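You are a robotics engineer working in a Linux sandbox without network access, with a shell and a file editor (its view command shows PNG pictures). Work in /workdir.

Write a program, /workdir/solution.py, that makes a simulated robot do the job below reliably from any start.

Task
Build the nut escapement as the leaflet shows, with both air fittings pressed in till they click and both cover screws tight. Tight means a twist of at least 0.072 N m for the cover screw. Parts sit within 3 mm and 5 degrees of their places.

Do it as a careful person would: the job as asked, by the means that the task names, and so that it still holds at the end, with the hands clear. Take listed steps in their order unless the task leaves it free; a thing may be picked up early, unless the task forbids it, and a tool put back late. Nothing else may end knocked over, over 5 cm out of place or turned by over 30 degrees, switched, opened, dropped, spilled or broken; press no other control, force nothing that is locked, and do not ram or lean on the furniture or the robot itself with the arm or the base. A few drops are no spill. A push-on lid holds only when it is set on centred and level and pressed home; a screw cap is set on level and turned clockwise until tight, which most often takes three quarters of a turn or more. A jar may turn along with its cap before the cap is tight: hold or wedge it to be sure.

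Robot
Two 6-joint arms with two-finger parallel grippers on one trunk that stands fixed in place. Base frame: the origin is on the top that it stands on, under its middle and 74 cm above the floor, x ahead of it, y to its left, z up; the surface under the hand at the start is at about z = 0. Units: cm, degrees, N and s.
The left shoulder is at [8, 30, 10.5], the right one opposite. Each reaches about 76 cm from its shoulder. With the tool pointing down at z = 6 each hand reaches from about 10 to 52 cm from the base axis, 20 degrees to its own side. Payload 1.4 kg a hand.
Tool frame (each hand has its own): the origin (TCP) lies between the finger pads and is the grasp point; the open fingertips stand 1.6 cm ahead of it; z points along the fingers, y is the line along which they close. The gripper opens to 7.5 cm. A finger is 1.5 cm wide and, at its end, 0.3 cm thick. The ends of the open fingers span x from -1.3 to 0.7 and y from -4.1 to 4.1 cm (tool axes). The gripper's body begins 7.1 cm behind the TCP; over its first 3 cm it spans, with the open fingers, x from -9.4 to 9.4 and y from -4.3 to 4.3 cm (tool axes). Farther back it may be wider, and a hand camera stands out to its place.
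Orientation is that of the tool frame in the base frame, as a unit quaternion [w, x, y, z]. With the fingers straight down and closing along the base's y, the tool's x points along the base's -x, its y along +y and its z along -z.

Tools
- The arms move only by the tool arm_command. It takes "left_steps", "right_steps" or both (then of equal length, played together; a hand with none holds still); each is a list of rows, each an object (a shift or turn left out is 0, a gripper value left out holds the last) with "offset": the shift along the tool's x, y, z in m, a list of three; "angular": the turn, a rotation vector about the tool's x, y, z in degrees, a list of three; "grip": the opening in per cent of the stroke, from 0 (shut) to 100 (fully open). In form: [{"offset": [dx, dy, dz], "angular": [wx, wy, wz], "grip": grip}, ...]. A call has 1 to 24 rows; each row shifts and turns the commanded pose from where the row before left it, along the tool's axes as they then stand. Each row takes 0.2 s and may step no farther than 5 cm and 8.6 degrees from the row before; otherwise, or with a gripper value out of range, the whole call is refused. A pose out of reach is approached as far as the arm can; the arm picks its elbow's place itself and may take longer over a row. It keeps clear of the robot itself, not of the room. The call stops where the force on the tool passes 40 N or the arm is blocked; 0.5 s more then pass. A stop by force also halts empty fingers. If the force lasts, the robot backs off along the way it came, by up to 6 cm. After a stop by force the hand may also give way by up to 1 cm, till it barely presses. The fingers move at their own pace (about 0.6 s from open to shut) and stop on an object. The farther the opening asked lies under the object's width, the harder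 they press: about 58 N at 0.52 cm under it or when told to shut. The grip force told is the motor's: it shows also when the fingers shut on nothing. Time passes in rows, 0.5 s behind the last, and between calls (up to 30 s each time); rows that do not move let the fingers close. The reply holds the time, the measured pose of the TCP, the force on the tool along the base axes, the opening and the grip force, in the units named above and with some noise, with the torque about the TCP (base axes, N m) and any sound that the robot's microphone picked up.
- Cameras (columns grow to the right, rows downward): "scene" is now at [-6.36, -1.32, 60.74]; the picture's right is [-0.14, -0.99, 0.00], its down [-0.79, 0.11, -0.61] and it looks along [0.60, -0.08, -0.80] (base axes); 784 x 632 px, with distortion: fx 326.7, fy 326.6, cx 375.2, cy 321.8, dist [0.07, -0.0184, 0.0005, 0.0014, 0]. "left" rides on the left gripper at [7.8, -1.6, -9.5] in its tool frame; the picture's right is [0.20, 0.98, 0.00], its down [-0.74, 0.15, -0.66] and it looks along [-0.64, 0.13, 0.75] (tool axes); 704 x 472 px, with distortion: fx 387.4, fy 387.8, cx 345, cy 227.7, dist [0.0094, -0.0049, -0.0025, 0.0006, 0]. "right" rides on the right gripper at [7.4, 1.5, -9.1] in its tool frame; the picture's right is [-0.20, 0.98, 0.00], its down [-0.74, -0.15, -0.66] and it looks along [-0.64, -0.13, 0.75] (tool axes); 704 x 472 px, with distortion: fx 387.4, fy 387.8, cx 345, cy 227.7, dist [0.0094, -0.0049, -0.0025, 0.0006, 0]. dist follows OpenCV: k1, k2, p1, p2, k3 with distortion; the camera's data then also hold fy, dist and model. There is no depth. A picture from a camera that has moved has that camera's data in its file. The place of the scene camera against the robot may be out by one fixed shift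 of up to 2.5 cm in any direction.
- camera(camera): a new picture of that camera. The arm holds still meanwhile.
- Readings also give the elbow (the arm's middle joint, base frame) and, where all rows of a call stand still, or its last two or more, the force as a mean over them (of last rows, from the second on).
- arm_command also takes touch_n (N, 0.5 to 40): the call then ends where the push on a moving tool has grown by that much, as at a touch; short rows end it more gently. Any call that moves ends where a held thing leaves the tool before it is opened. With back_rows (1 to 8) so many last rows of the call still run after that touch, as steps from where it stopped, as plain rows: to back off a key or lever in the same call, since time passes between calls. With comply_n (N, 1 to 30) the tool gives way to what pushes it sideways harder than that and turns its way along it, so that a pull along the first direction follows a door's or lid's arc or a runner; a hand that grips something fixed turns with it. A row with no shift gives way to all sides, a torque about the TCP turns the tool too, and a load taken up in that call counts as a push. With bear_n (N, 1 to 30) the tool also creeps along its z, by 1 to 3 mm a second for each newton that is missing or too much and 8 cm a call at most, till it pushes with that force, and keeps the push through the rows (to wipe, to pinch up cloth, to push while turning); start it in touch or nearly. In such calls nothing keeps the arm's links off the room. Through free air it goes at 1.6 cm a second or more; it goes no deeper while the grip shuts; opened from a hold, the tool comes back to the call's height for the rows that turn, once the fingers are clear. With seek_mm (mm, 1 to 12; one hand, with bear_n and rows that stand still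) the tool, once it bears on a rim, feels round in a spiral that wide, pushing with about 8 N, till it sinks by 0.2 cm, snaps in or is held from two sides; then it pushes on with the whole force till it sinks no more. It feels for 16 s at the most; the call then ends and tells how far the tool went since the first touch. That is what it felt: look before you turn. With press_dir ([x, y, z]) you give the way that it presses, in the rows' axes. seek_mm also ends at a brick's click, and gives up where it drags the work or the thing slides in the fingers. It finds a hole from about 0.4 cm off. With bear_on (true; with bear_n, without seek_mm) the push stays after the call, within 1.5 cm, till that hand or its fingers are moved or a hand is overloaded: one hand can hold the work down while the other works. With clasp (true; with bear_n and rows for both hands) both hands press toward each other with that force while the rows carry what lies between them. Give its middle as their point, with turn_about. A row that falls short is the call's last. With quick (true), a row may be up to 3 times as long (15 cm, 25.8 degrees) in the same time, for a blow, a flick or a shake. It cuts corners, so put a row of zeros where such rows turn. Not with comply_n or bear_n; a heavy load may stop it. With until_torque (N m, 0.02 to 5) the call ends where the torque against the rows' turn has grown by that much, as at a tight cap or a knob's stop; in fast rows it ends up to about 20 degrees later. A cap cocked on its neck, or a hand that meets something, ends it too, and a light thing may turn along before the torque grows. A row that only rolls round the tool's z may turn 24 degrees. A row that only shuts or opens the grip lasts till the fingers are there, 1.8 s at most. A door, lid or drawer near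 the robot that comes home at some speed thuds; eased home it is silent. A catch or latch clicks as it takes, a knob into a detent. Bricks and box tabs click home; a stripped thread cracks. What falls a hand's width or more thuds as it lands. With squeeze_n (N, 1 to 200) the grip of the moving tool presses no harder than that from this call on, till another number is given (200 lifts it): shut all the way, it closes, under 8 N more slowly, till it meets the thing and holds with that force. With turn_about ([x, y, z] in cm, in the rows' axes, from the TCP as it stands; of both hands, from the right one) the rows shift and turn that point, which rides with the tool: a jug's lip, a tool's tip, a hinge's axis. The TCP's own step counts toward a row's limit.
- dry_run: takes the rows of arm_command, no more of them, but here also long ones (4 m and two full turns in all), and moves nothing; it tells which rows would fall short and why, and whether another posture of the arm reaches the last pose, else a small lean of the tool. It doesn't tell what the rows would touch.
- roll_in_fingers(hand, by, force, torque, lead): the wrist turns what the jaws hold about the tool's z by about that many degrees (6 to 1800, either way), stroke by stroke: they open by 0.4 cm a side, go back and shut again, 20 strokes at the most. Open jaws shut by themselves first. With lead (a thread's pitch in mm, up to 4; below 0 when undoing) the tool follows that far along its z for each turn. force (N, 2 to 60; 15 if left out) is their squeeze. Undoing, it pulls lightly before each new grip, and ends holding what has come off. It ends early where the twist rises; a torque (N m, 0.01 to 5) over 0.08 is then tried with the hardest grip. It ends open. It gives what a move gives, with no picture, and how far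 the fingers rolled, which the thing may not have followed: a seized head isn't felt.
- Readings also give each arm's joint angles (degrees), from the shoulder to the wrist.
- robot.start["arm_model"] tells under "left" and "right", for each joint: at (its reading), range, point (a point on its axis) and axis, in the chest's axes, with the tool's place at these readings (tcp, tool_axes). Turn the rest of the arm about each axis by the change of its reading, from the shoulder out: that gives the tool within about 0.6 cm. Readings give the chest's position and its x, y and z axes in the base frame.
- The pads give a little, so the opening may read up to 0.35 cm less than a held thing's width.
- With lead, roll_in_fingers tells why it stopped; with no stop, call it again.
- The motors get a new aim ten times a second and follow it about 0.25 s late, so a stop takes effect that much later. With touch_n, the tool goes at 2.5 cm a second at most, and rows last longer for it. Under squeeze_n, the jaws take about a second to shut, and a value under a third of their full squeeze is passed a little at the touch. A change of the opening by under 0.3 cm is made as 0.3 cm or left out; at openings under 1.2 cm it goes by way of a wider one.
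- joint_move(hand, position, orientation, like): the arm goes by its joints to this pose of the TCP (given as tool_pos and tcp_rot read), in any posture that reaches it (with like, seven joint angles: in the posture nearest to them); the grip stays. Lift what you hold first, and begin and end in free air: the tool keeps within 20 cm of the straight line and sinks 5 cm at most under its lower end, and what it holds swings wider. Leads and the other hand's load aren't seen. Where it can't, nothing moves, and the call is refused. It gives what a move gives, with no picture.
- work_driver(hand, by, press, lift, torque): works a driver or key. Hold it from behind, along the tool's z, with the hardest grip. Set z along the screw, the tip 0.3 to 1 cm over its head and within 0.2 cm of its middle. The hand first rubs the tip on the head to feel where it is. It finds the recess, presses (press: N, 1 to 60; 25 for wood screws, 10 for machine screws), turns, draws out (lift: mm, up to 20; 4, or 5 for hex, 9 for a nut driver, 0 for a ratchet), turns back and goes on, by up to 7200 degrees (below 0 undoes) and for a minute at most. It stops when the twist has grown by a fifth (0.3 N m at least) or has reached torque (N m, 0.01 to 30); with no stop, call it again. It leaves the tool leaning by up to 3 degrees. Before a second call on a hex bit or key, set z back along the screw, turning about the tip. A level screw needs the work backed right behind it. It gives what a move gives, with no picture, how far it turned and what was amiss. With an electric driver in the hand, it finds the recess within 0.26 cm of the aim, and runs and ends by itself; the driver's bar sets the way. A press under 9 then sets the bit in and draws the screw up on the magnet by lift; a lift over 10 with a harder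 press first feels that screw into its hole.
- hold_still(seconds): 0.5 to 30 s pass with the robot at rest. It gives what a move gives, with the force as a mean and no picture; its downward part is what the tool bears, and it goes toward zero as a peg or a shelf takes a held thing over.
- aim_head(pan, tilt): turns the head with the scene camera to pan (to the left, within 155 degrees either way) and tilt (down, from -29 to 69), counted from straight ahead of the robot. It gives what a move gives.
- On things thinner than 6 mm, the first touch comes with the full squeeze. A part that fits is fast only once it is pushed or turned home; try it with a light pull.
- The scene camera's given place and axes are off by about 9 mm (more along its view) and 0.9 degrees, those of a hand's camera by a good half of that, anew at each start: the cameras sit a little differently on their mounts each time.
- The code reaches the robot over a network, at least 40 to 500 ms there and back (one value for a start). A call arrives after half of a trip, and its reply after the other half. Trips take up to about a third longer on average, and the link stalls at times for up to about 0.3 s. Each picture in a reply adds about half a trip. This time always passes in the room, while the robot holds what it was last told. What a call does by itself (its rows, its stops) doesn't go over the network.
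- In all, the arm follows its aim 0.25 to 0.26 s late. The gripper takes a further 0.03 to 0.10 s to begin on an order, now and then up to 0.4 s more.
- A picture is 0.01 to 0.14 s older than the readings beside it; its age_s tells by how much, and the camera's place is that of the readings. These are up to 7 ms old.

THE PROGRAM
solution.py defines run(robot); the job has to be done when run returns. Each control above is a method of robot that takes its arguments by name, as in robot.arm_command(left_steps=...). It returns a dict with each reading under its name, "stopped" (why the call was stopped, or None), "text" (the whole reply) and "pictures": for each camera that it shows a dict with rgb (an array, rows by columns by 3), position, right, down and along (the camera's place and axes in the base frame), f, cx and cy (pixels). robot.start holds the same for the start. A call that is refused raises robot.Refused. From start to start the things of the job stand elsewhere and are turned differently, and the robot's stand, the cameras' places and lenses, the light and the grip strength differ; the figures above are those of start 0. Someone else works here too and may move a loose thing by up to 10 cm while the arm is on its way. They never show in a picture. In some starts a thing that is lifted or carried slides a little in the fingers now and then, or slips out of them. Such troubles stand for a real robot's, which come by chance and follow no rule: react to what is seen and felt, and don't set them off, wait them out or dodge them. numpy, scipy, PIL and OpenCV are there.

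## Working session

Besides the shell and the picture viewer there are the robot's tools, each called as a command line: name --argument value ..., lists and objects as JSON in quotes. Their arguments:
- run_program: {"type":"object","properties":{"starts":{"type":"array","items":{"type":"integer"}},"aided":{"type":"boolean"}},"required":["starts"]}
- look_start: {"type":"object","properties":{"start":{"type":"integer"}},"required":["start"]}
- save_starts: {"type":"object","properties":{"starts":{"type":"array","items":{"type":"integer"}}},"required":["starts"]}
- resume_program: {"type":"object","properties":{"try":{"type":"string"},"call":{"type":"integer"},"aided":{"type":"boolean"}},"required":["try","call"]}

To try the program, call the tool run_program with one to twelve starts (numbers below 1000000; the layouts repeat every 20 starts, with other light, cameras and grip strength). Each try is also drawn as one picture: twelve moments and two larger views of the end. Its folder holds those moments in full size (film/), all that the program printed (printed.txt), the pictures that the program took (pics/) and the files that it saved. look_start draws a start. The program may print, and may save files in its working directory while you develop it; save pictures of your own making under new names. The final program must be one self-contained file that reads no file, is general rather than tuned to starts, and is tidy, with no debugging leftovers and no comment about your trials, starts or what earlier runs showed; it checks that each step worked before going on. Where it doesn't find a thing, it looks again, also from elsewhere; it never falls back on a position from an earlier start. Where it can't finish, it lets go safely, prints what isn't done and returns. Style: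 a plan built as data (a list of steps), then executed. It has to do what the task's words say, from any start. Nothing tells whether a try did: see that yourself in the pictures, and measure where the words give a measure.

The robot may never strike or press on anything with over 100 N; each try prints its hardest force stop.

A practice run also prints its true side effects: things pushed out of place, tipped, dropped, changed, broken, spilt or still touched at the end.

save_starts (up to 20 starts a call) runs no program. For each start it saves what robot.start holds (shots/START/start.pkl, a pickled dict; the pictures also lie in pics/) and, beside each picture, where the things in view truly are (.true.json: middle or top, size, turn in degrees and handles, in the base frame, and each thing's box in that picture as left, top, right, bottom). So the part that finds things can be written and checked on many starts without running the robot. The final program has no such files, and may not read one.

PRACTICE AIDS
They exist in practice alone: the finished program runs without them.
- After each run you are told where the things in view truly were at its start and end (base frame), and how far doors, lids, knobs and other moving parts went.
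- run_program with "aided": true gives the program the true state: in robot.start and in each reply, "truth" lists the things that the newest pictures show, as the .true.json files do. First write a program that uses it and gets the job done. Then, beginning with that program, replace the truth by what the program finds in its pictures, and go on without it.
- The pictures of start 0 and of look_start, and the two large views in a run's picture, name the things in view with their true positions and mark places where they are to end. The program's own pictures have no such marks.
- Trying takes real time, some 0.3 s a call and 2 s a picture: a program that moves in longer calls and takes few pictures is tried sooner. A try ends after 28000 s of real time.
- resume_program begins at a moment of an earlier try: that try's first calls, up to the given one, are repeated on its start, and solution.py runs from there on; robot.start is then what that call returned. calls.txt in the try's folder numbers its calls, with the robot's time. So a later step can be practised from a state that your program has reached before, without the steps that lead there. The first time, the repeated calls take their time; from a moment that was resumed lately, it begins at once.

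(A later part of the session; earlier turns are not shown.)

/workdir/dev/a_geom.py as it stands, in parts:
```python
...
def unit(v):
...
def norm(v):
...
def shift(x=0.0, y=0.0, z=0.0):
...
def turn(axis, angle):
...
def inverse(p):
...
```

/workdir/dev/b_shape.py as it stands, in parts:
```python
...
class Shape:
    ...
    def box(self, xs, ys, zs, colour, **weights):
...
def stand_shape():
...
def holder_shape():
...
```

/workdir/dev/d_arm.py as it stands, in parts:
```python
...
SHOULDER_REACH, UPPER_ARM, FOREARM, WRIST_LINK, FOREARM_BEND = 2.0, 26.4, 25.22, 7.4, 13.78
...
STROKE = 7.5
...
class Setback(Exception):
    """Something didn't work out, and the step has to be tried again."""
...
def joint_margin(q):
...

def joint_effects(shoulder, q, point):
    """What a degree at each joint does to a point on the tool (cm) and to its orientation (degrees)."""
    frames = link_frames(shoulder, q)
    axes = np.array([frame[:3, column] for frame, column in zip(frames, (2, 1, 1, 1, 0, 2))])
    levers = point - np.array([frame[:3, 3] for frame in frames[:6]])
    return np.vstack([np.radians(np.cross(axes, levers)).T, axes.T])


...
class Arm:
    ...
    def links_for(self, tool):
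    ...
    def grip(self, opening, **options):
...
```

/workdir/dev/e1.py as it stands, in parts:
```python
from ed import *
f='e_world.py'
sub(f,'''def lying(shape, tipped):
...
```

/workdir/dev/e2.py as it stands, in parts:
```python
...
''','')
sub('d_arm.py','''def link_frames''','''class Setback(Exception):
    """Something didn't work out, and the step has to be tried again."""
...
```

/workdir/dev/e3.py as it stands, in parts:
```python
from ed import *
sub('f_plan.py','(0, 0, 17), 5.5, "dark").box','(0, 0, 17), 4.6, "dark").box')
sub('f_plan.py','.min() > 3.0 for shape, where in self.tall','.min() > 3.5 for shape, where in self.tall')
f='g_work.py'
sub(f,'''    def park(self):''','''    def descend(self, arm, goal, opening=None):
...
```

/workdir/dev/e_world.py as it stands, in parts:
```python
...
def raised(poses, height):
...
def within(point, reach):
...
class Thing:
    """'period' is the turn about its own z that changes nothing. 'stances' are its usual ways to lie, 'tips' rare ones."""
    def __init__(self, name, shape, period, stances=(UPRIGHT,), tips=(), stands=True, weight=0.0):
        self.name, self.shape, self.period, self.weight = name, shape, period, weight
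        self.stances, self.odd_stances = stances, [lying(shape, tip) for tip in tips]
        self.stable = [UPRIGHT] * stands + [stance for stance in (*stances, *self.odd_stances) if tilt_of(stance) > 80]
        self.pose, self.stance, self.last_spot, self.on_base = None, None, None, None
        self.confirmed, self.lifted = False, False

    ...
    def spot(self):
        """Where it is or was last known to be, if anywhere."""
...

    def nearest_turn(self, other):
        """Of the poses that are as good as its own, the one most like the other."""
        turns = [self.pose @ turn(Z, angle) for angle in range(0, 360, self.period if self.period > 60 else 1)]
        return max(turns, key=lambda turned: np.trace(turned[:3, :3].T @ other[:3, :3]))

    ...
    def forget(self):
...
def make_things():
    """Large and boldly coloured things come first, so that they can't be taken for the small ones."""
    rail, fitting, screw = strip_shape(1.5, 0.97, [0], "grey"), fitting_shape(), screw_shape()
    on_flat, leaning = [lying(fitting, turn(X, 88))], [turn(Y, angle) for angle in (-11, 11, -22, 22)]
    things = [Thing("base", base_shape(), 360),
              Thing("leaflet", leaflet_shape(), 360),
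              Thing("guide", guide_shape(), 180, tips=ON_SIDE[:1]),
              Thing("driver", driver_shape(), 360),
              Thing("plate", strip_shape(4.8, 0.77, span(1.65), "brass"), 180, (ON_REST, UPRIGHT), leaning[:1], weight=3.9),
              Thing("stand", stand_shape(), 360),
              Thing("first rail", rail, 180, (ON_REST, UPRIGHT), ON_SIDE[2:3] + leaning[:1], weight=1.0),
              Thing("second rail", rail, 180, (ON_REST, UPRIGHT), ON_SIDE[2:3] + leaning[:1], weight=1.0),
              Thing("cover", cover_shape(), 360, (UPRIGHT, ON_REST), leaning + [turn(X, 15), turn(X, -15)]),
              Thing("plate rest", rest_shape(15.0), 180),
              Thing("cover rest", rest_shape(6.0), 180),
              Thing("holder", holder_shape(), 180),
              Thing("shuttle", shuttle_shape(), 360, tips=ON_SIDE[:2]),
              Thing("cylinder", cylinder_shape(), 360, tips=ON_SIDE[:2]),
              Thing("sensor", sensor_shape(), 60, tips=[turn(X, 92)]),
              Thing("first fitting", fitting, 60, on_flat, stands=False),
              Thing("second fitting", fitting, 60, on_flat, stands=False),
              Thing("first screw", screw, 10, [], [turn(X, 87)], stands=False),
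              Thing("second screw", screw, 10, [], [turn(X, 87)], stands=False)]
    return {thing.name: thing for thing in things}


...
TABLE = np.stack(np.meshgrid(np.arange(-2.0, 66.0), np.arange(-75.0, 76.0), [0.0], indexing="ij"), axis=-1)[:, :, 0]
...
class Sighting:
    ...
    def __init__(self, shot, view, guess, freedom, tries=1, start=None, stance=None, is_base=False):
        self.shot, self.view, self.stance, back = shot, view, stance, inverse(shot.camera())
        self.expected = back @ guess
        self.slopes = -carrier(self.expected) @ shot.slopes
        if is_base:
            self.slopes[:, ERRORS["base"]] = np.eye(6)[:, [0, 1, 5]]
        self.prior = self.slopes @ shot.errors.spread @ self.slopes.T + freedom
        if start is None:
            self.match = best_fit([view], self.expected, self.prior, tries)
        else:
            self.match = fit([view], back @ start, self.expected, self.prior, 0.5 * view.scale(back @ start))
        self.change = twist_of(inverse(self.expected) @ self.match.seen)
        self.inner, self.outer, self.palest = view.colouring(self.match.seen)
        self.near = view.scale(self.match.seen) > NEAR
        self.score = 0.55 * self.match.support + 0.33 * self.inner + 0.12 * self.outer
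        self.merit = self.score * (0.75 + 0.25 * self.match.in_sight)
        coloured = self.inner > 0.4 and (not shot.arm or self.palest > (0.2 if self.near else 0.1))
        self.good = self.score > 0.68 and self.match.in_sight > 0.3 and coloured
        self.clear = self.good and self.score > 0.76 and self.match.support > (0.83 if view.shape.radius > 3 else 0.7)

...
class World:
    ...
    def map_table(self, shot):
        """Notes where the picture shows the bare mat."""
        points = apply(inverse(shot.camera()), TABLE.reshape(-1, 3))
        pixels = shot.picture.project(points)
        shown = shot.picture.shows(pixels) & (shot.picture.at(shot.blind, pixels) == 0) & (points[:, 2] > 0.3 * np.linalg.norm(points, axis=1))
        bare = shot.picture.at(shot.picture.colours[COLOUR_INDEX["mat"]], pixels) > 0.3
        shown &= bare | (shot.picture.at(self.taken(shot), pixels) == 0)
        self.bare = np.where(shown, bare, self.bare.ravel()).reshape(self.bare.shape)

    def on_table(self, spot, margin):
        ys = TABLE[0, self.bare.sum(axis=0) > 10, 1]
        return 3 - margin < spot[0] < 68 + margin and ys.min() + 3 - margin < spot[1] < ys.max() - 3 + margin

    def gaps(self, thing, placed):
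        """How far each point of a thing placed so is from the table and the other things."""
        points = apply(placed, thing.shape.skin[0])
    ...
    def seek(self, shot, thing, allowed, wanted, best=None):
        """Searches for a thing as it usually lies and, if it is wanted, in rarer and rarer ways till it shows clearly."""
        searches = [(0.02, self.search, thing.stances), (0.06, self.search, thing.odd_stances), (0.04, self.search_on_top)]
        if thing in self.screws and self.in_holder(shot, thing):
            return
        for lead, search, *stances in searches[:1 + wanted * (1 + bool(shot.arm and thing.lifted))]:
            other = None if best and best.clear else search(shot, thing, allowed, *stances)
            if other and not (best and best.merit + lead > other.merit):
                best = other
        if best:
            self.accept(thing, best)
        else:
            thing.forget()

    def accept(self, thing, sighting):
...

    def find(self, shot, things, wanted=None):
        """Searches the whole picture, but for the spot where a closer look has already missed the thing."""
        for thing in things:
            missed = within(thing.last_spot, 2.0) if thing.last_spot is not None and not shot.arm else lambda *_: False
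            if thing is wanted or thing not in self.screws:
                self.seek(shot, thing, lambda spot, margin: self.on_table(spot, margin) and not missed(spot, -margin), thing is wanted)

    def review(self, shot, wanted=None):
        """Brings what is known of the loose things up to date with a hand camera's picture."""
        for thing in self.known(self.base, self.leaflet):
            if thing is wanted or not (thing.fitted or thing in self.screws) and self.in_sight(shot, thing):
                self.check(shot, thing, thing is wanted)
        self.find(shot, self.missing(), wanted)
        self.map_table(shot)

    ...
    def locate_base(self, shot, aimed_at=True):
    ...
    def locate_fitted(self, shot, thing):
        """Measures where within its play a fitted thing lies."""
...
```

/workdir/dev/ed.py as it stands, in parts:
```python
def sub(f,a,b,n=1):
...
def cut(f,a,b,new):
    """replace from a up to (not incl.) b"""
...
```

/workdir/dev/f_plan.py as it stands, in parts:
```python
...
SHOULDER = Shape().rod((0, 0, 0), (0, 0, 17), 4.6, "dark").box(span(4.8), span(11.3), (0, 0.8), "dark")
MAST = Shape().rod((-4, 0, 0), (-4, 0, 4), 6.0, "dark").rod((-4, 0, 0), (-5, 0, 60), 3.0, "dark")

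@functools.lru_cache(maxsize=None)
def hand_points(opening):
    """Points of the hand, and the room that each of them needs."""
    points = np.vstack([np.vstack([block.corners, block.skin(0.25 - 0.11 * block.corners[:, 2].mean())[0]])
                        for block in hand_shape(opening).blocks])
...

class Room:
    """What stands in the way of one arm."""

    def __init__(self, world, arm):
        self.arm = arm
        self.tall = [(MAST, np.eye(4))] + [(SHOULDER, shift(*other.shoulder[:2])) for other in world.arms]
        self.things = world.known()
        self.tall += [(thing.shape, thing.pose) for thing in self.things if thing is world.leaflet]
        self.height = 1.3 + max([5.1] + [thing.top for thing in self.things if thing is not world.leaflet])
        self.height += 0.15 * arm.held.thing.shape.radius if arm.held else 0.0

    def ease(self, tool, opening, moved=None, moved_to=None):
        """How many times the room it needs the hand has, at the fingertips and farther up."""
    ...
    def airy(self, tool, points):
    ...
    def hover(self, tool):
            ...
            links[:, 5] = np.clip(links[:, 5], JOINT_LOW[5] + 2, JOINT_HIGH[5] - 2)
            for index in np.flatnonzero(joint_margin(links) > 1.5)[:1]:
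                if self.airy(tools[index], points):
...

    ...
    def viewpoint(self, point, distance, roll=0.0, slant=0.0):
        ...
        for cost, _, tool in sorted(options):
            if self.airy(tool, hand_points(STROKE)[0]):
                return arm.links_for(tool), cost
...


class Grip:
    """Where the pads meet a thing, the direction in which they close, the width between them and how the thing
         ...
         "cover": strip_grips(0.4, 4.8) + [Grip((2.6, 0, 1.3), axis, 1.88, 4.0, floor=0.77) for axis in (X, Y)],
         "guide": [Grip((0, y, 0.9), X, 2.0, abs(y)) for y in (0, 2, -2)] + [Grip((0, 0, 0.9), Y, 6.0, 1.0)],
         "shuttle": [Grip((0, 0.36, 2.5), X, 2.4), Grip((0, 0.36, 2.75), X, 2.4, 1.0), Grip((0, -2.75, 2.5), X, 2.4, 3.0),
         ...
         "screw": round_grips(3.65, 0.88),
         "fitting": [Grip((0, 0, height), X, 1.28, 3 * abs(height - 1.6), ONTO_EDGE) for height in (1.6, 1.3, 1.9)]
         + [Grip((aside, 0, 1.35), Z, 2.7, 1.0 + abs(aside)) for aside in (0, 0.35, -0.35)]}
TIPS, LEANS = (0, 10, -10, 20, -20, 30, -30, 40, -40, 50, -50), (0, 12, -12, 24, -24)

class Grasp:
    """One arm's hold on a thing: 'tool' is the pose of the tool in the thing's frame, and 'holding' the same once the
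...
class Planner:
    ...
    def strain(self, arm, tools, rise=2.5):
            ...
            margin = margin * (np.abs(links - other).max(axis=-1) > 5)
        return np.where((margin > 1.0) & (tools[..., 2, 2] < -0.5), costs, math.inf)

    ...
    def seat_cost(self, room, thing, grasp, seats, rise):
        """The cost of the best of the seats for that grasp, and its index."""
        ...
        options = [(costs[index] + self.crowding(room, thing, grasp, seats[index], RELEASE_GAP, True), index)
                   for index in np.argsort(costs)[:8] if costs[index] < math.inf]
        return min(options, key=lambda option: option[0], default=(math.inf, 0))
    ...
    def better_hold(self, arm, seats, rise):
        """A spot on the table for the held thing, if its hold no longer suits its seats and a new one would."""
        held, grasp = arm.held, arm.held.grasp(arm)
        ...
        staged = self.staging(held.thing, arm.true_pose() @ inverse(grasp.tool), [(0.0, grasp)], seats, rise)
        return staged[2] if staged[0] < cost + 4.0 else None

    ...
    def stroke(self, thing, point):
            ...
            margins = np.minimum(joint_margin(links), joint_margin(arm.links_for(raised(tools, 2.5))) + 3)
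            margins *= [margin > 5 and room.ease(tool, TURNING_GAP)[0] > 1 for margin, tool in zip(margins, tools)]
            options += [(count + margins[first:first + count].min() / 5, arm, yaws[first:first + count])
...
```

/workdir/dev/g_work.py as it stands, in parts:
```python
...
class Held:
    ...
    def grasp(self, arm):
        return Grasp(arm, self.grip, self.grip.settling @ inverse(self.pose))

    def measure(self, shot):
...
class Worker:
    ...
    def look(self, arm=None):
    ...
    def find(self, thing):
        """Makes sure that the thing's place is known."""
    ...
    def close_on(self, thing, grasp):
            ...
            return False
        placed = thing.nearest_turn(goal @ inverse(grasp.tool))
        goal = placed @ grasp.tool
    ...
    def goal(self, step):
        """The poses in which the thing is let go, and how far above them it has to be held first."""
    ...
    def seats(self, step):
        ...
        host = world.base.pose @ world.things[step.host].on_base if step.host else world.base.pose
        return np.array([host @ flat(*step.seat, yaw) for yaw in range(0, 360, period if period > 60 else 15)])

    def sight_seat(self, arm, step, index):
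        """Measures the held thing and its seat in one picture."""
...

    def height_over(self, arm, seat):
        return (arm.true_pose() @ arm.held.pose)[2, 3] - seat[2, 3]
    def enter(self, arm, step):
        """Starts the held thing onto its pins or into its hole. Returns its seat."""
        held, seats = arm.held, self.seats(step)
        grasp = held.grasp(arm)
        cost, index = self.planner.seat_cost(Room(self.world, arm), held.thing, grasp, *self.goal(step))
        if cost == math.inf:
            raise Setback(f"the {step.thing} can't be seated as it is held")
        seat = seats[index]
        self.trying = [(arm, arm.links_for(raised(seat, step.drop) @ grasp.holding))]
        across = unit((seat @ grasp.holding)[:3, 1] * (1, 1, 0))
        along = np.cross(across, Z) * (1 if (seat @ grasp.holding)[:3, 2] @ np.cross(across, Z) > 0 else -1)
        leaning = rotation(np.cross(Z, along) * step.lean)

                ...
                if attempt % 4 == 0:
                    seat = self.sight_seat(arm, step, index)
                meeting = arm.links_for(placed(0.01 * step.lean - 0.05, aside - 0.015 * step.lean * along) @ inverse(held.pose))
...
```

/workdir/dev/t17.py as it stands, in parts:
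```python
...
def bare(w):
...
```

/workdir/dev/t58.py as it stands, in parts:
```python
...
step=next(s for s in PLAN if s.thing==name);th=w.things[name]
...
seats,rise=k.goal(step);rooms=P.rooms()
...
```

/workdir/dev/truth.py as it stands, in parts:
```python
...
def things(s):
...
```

```bash
cd /workdir/dev; python3 - <<'E'
from ed import *
# --- vision / world
sub('e_world.py','self.good = self.score > 0.68 and self.match.in_sight > 0.3 and coloured','self.good = self.score > 0.68 and self.match.support > 0.6 and self.match.in_sight > 0.3 and coloured')
sub('e_world.py','''              Thing("holder", holder_shape(), 180),
''','')
sub('e_world.py','''              Thing("stand", stand_shape(), 360),
''','''              Thing("stand", stand_shape(), 360),
              Thing("holder", holder_shape(), 180),
''')
sub('e_world.py','self.confirmed, self.lifted = False, False','self.confirmed, self.lifted, self.misses = False, False, []')
sub('e_world.py','''            self.accept(thing, best)
        else:
            thing.forget()''','''            self.accept(thing, best)
        else:
            thing.misses += [thing.middle] if thing.pose is not None and not thing.confirmed else []
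            thing.forget()''')
cut('e_world.py','    def find(self, shot, things, wanted=None):','    def review(','''    def find(self, shot, things, wanted=None):
        """Searches the whole picture, but from afar not the spots where a closer look has missed the thing."""
        for thing in things:
            def allowed(spot, margin):
                missed = not shot.arm and any(within(each, 3.0)(spot, -margin) for each in thing.misses)
                return self.on_table(spot, margin) and not missed

            if thing is wanted or thing not in self.screws:
                self.seek(shot, thing, allowed, thing is wanted)

''')
sub('e_world.py','''    def on_table(self, spot, margin):
        ys = TABLE[0, self.bare.sum(axis=0) > 10, 1]
        return 3 - margin < spot[0] < 68 + margin and ys.min() + 3 - margin < spot[1] < ys.max() - 3 + margin''','''    def on_table(self, spot, margin):
        right, left = self.sides
        return 3 - margin < spot[0] < 68 + margin and right + 3 - margin < spot[1] < left - 3 + margin''')
sub('e_world.py','''        self.bare = np.where(shown, bare, self.bare.ravel()).reshape(self.bare.shape)
''','''        self.bare = np.where(shown, bare, self.bare.ravel()).reshape(self.bare.shape)

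    @property
    def sides(self):
        """How far the mat reaches to the right and to the left, where it meets the wall."""
        ys = TABLE[0, self.bare.sum(axis=0) > 10, 1]
        return ys.min(initial=-45.0), ys.max(initial=60.0)
''')
sub('e_world.py','''    def nearest_turn(self, other):
        """Of the poses that are as good as its own, the one most like the other."""
        turns = [self.pose @ turn(Z, angle) for angle in range(0, 360, self.period if self.period > 60 else 1)]
''','''    def nearest_turn(self, placed, other):
        """Of the poses that are as good for it as 'placed', the one most like the other."""
        turns = [placed @ turn(Z, angle) for angle in range(0, 360, self.period if self.period > 60 else 1)]
''')
sub('g_work.py','placed = thing.nearest_turn(goal @ inverse(grasp.tool))','placed = thing.nearest_turn(thing.pose, goal @ inverse(grasp.tool))')
# --- arm
sub('d_arm.py','''def joint_effects(''','''def wrist_motor(shoulder, q):
    """Where over the table the motor is that stands out beyond the wrist, for joint angles or an array of them."""
    angles, azimuth = np.radians(np.cumsum(q[..., 1:4], axis=-1) - (0, FOREARM_BEND, 0)), np.radians(q[..., :1])
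    reach = SHOULDER_REACH + np.sin(angles) @ (UPPER_ARM, FOREARM, WRIST_LINK) - 6.0 * np.cos(angles[..., 2])
    return shoulder[:2] + reach[..., None] * np.concatenate([np.cos(azimuth), np.sin(azimuth)], axis=-1)


def joint_effects(''')
# --- planner
sub('f_plan.py','''class Room:
    """What stands in the way of one arm."""

    def __init__(self, world, arm):
        self.arm = arm
        self.tall = [(MAST, np.eye(4))] + [(SHOULDER, shift(*other.shoulder[:2])) for other in world.arms]
''','''def elbow_room(world, arm, links):
    """Whether the wrist keeps off the wall and the other arm, which is parked."""
    motor, other = wrist_motor(arm.shoulder, links), next(each for each in world.arms if each is not arm)
    return (np.linalg.norm(motor - other.shoulder[:2], axis=-1) > 18.0) & (motor[..., 1] < world.sides[1] - 7.0)


class Room:
    """What stands in the way of one arm."""

    def __init__(self, world, arm):
        self.world, self.arm = world, arm
        self.tall = [(MAST, np.eye(4)), (WALL, shift(y=world.sides[1]))] + [(SHOULDER, shift(*other.shoulder[:2])) for other in world.arms]
''')
sub('f_plan.py','''

@functools.lru_cache(maxsize=None)
def hand_points''','''WALL = Shape().box((-20, 90), (1, 20), (0, 60), "grey", weight=0)


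@functools.lru_cache(maxsize=None)
def hand_points''')
sub('f_plan.py','for index in np.flatnonzero(joint_margin(links) > 1.5)[:1]:','for index in np.flatnonzero((joint_margin(links) > 1.5) & elbow_room(self.world, self.arm, links))[:1]:')
sub('f_plan.py','''            if self.airy(tool, hand_points(STROKE)[0]):''','''            if self.airy(tool, hand_points(STROKE)[0]) and elbow_room(self.world, arm, arm.links_for(tool)):''')
sub('f_plan.py','return np.where((margin > 1.0) & (tools[..., 2, 2] < -0.5), costs, math.inf)','return np.where((margin > 1.0) & (tools[..., 2, 2] < -0.5) & elbow_room(self.world, arm, links), costs, math.inf)')
sub('f_plan.py','''            margins *= [margin > 5 and''','''            margins *= elbow_room(self.world, arm, links)
            margins *= [margin > 5 and''')
sub('f_plan.py','[Grip((0, y, 0.9), X, 2.0, abs(y)) for y in (0, 2, -2)] + [Grip((0, 0, 0.9), Y, 6.0, 1.0)]','[Grip((0, y, 1.1), X, 2.0, abs(y)) for y in (0, 2, -2)] + [Grip((0, 0, 1.1), Y, 6.0, 1.0)]')
sub('f_plan.py','for height in (1.6, 1.3, 1.9)]','for height in (1.6, 1.3, 1.9, 2.1)]')
sub('f_plan.py','30, -30, 40, -40, 50, -50)','30, -30, 37, -37, 43, -43, 50, -50)')
sub('f_plan.py','np.argsort(costs)[:8] if','np.argsort(costs)[:14] if')
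sub('f_plan.py','''        """A spot on the table for the held thing, if its hold no longer suits its seats and a new one would."""''','''        """A spot on the table for the held thing, if its hold no longer suits its seats and a new one may."""''')
sub('f_plan.py','''        return staged[2] if staged[0] < cost + 4.0 else None''','''        return staged[2] if staged[0] < cost + 4.0 else held.origin if cost == math.inf else None''')
# --- worker
sub('g_work.py','''        return Grasp(arm, self.grip, self.grip.settling @ inverse(self.pose))''','''        """The hold as the planner is to judge it: the fingertips may come to rest a little before the thing does."""
        return Grasp(arm, self.grip, self.grip.settling @ inverse(self.pose) @ shift(z=-0.2))''')
sub('g_work.py','period if period > 60 else 15)])','period if period > 60 else 10)])')
cut('g_work.py','    def sight_seat(','    def height_over(','''    def choose_seat(self, arm, step, seats):
        held, seats_let_go = arm.held, raised(seats, step.drop)
        cost, index = self.planner.seat_cost(Room(self.world, arm), held.thing, held.grasp(arm), seats_let_go, self.goal(step)[1])
        if cost == math.inf:
            raise Setback(f"the {step.thing} can't be seated as it is held")
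        return seats[index]

    def sight_seat(self, arm, step, seat):
        """Measures the held thing and its seat in one picture; the seat is turned as it suits the hand."""
        shot, held, tool = self.look(arm), arm.held, seat @ inverse(arm.held.pose)
        settled = held.settled
        held.measure(shot)
        if not self.world.locate_base(shot):
            raise Setback("the base isn't where it was")
        if step.host:
            self.world.locate_fitted(shot, self.world.things[step.host])
        seat = held.thing.nearest_turn(self.seats(step)[0], tool @ held.pose)
        return seat if held.settled is settled else self.choose_seat(arm, step, seat[None])

''')
sub('g_work.py','''        held, seats = arm.held, self.seats(step)
        grasp = held.grasp(arm)
        cost, index = self.planner.seat_cost(Room(self.world, arm), held.thing, grasp, *self.goal(step))
        if cost == math.inf:
            raise Setback(f"the {step.thing} can't be seated as it is held")
        seat = seats[index]
        self.trying = [(arm, arm.links_for(raised(seat, step.drop) @ grasp.holding))]
        across = unit((seat @ grasp.holding)[:3, 1] * (1, 1, 0))
        along = np.cross(across, Z) * (1 if (seat @ grasp.holding)[:3, 2] @ np.cross(across, Z) > 0 else -1)
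''','''        held, seat = arm.held, self.choose_seat(arm, step, self.seats(step))
        tool = raised(seat, step.drop) @ inverse(held.pose)
        self.trying = [(arm, arm.links_for(tool))]
        across = unit(tool[:3, 1] * (1, 1, 0))
        along = np.cross(across, Z) * (1 if tool[:3, 2] @ np.cross(across, Z) > 0 else -1)
''')
sub('g_work.py','seat = self.sight_seat(arm, step, index)','seat = self.sight_seat(arm, step, seat)')
E
sh b.sh; python3 t58.py 027_start48 58 "second fitting" 2>&1 | cut -c1-300; python3 t60.py
```

```text
pose [19.86 -5.56  0.46] base [31.85  2.62  0.01] bare 5974
next ('right', array([0. , 0. , 1.6]), 0.13) False [ 29.18 -15.68   0.52] 2.2s
 pick [0.32] [ 59.   3. 125.  40.  -0.  10.] seat (inf, 0) [[  21.   95.   13.  145.  -53.    9.]
 [  23.   95.   13.  147.  -45.    6.]
 [  26.   95.   13.  148.  -38.    4.]
 [  28.   95.   13.  149.  -31.    2.]
 [  31.   94.   13.  150.  -24.    0.]
 [  34.   94.   13.  150.  -17.   -1.]
 [  37.   94.   13.  150.  -10.   -3.]
 [  40.   94.   13.  150.   -3.   -4.]
 [  43.   94.   13.  150.    4.   -5.]
 [  46.   94.   13.  150.   11.   -6.]
 [  49.   94.   13.  149.   18.   -8.]
 [  52.   94.   13.  149.   25.   -9.]
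 [  55.   94.   13.  148.   32.  -11.]
 [  57.   94.   13.  146.   39.  -13.]
 [  60.   94.   13.  145.   46.  -16.]
 [  62.   94.   13.  142.   54.  -20.]
 [  64.   93.   13.  137.   61.  -26.]
 [  65.   71.   56.  106.   69.  -36.]
 [  66.   57.   81.   74.   75.  -59.]
 [  66.   41.  111.   14.   77. -106.]
 [  65.   36.  131.  -39.   72. -144.]
 [  64.   37.  140.  -65.   62. -161.]
 [  60.   38.  147.  -80.   49. -170.]
 [  56.   39.  153.  -90.   35. -175.]
 [  50.   40.  156.  -97.   19. -179.]
 [  42.   40.  158. -100.    2. -182.]
 [  35.   40.  157.  -99.  -15.  175.]
 [  28.   40.  154.  -95.  -31.  171.]
 [  23.   39.  150.  -87.  -46.  167.]
 [  19.   38.  144.  -75.  -60.  161.]
 [  17.   38.  136.  -56.  -71.  149.]
 [  15.   38.  122.  -17.  -79.  122.]
 [  15.   51.   93.   53.  -81.   68.]
 [  16.   67.   65.   98.  -76.   34.]
 [  17.   82.   38.  123.  -68.   20.]
 [  19.   94.   13.  141.  -60.   13.]]
starts 671 108 [np.float64(0.8), np.float64(0.6), np.float64(0.8), np.float64(0.7), np.float64(1.7), np.float64(1.7), np.float64(1.7), np.float64(1.8)]
staged 8.902773526263125 [ 29.18 -15.68   0.52]
[(np.float64(5.0), 'left', (np.float64(0.0), np.float64(0.0), np.float64(1.9)), 3.3), (np.float64(5.3), 'left', (np.float64(0.0), np.float64(0.0), np.float64(2.1)), 3.9), (np.float64(8.1), 'left', (np.float64(0.0), np.float64(0.0), np.float64(1.9)), 2.6), (np.float64(8.2), 'right', (np.float64(0.0),
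0 33.0 -8.0  |  4.4 l 1.9 43 (12); 4.4 l 1.9 43 (12); |  4.4 l 1.9 43 (12); 4.5 r 1.9 43 (10);
2 33.0 -3.0  |  4.2 l 1.9 43 (14); 4.2 l 1.9 43 (14); |  4.2 l 1.9 43 (14); 4.4 r 1.9 43 (12);
3 33.0 2.0  |  4.2 l 1.9 43 (14); 4.3 l 1.9 43 (18); |  4.3 l 1.9 43 (18); 4.5 r 1.9 43 (14);
4 33.0 12.0  |  4.1 l 1.9 43 (16); 3.5 r 1.9 30 (16); |  3.5 r 1.9 30 (16); 4.1 l 1.9 43 (14);
9 33.0 7.0  |  4.3 l 1.9 43 (14); 4.2 l 1.9 43 (14); |  4.2 l 1.9 43 (16); 4.3 l 1.9 43 (14);
11 28.0 12.0  |  4.1 l 1.9 43 (14); 4.2 l 1.9 43 (14); |  4.2 l 1.9 43 (16); 4.1 l 1.9 43 (13);
13 33.0 22.0  |  3.8 l 1.9 37 (17); 4.4 l 1.9 43 (10); |  3.7 l 1.9 37 (12); 3.8 l 1.9 37 (15);
16 28.0 -3.0  |  4.3 l 1.9 43 (12); 4.2 l 1.9 43 (15); |  4.2 l 1.9 43 (15); 4.4 r 1.9 43 (10);
```

```bash
cd /workdir/dev; ls; wc -l a_geom.py b_shape.py c_vision.py d_arm.py e_world.py f_plan.py g_work.py h_run.py x_debug.py; cat b.sh
```

```text
a_geom.py
b.sh
b_shape.py
ba.py
build.py
c_vision.py
d_arm.py
dbg.py
e1.py
e2.py
e3.py
e_world.py
ed.py
f_plan.py
fake.py
g_work.py
h_run.py
kin0.py
lf.sh
lg.sh
m_base.py
m_fing.py
m_fing2.py
m_p2.py
m_parts.py
mo.py
mock.py
mont.py
mv.py
mv0.py
p1.py
p2.py
p3.py
p4.py
p5.py
p6.py
p7.py
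p_lean.py
parse4.py
q1.py
reach.py
rect.py
st.py
t1.py
t10.py
t11.py
t12.py
t13.py
t14.py
t15.py
t16.py
t17.py
t18.py
t19.py
t2.py
t20.py
t21.py
t22.py
t23.py
t24.py
t25.py
t3.py
t30.py
t31.py
t32.py
t33.py
t34.py
t35.py
t36.py
t37.py
t38.py
t39.py
t4.py
t40.py
t41.py
t42.py
t43.py
t44.py
t45.py
t46.py
t47.py
t48.py
t49.py
t5.py
t50.py
t51.py
t52.py
t53.py
t54.py
t55.py
t56.py
t57.py
t58.py
t59.py
t6.py
t60.py
t61.py
t62.py
t63.py
t64.py
t65.py
t7.py
t8.py
t9.py
truth.py
vis0.py
x_debug.py
    96 a_geom.py
   296 b_shape.py
   322 c_vision.py
   342 d_arm.py
   445 e_world.py
   307 f_plan.py
   572 g_work.py
    50 h_run.py
    91 x_debug.py
  2521 total
cd /workdir/dev; python3 build.py a_geom b_shape c_vision d_arm e_world f_plan g_work h_run x_debug "$@"; cd /workdir/tmp; python3 -c "
import sys;sys.path.insert(0,'..');import solution"
```

```bash
cd /workdir/dev; sh b.sh; (timeout 550 python3 fake.py 0 0 3 16 2>&1 | tail -n 15 | cut -c1-250)
```

```text
The escapement is built.
0 t 1051 calls 526 cpu 17
The escapement is built.
3 t 1092 calls 544 cpu 22
The escapement is built.
16 t 1154 calls 570 cpu 23
```

```bash
cd /workdir/dev; (timeout 570 python3 fake.py 0 1 2 4 5 6 7 8 9 10 2>&1 | cut -c1-200 | tail -n 30) > /workdir/tmp/f1.txt & (timeout 570 python3 fake.py 0 11 12 13 14 15 17 18 19 2>&1 | cut -c1-200 | tail -n 30) > /workdir/tmp/f2.txt; wait; cat /workdir/tmp/f1.txt /workdir/tmp/f2.txt
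```

```text
The escapement is built.
1 t 1048 calls 533 cpu 22
The escapement is built.
2 t 1130 calls 563 cpu 25
The escapement is built.
4 t 1177 calls 571 cpu 23
The escapement is built.
5 t 1073 calls 540 cpu 21
The escapement is built.
6 t 1087 calls 543 cpu 21
The escapement is built.
7 t 1061 calls 533 cpu 23
The escapement is built.
8 t 1140 calls 555 cpu 21
The escapement is built.
9 t 1156 calls 557 cpu 20
The escapement is built.
10 t 1158 calls 560 cpu 21
The escapement is built.
11 t 1111 calls 546 cpu 21
The escapement is built.
12 t 1088 calls 543 cpu 20
The escapement is built.
13 t 1123 calls 540 cpu 18
The escapement is built.
14 t 1184 calls 572 cpu 22
The escapement is built.
15 t 1081 calls 530 cpu 17
The escapement is built.
17 t 1093 calls 544 cpu 21
The escapement is built.
18 t 1061 calls 518 cpu 12
Setback: the second fitting can't be seated as it is held.
The escapement is built.
19 t 1155 calls 571 cpu 22
```

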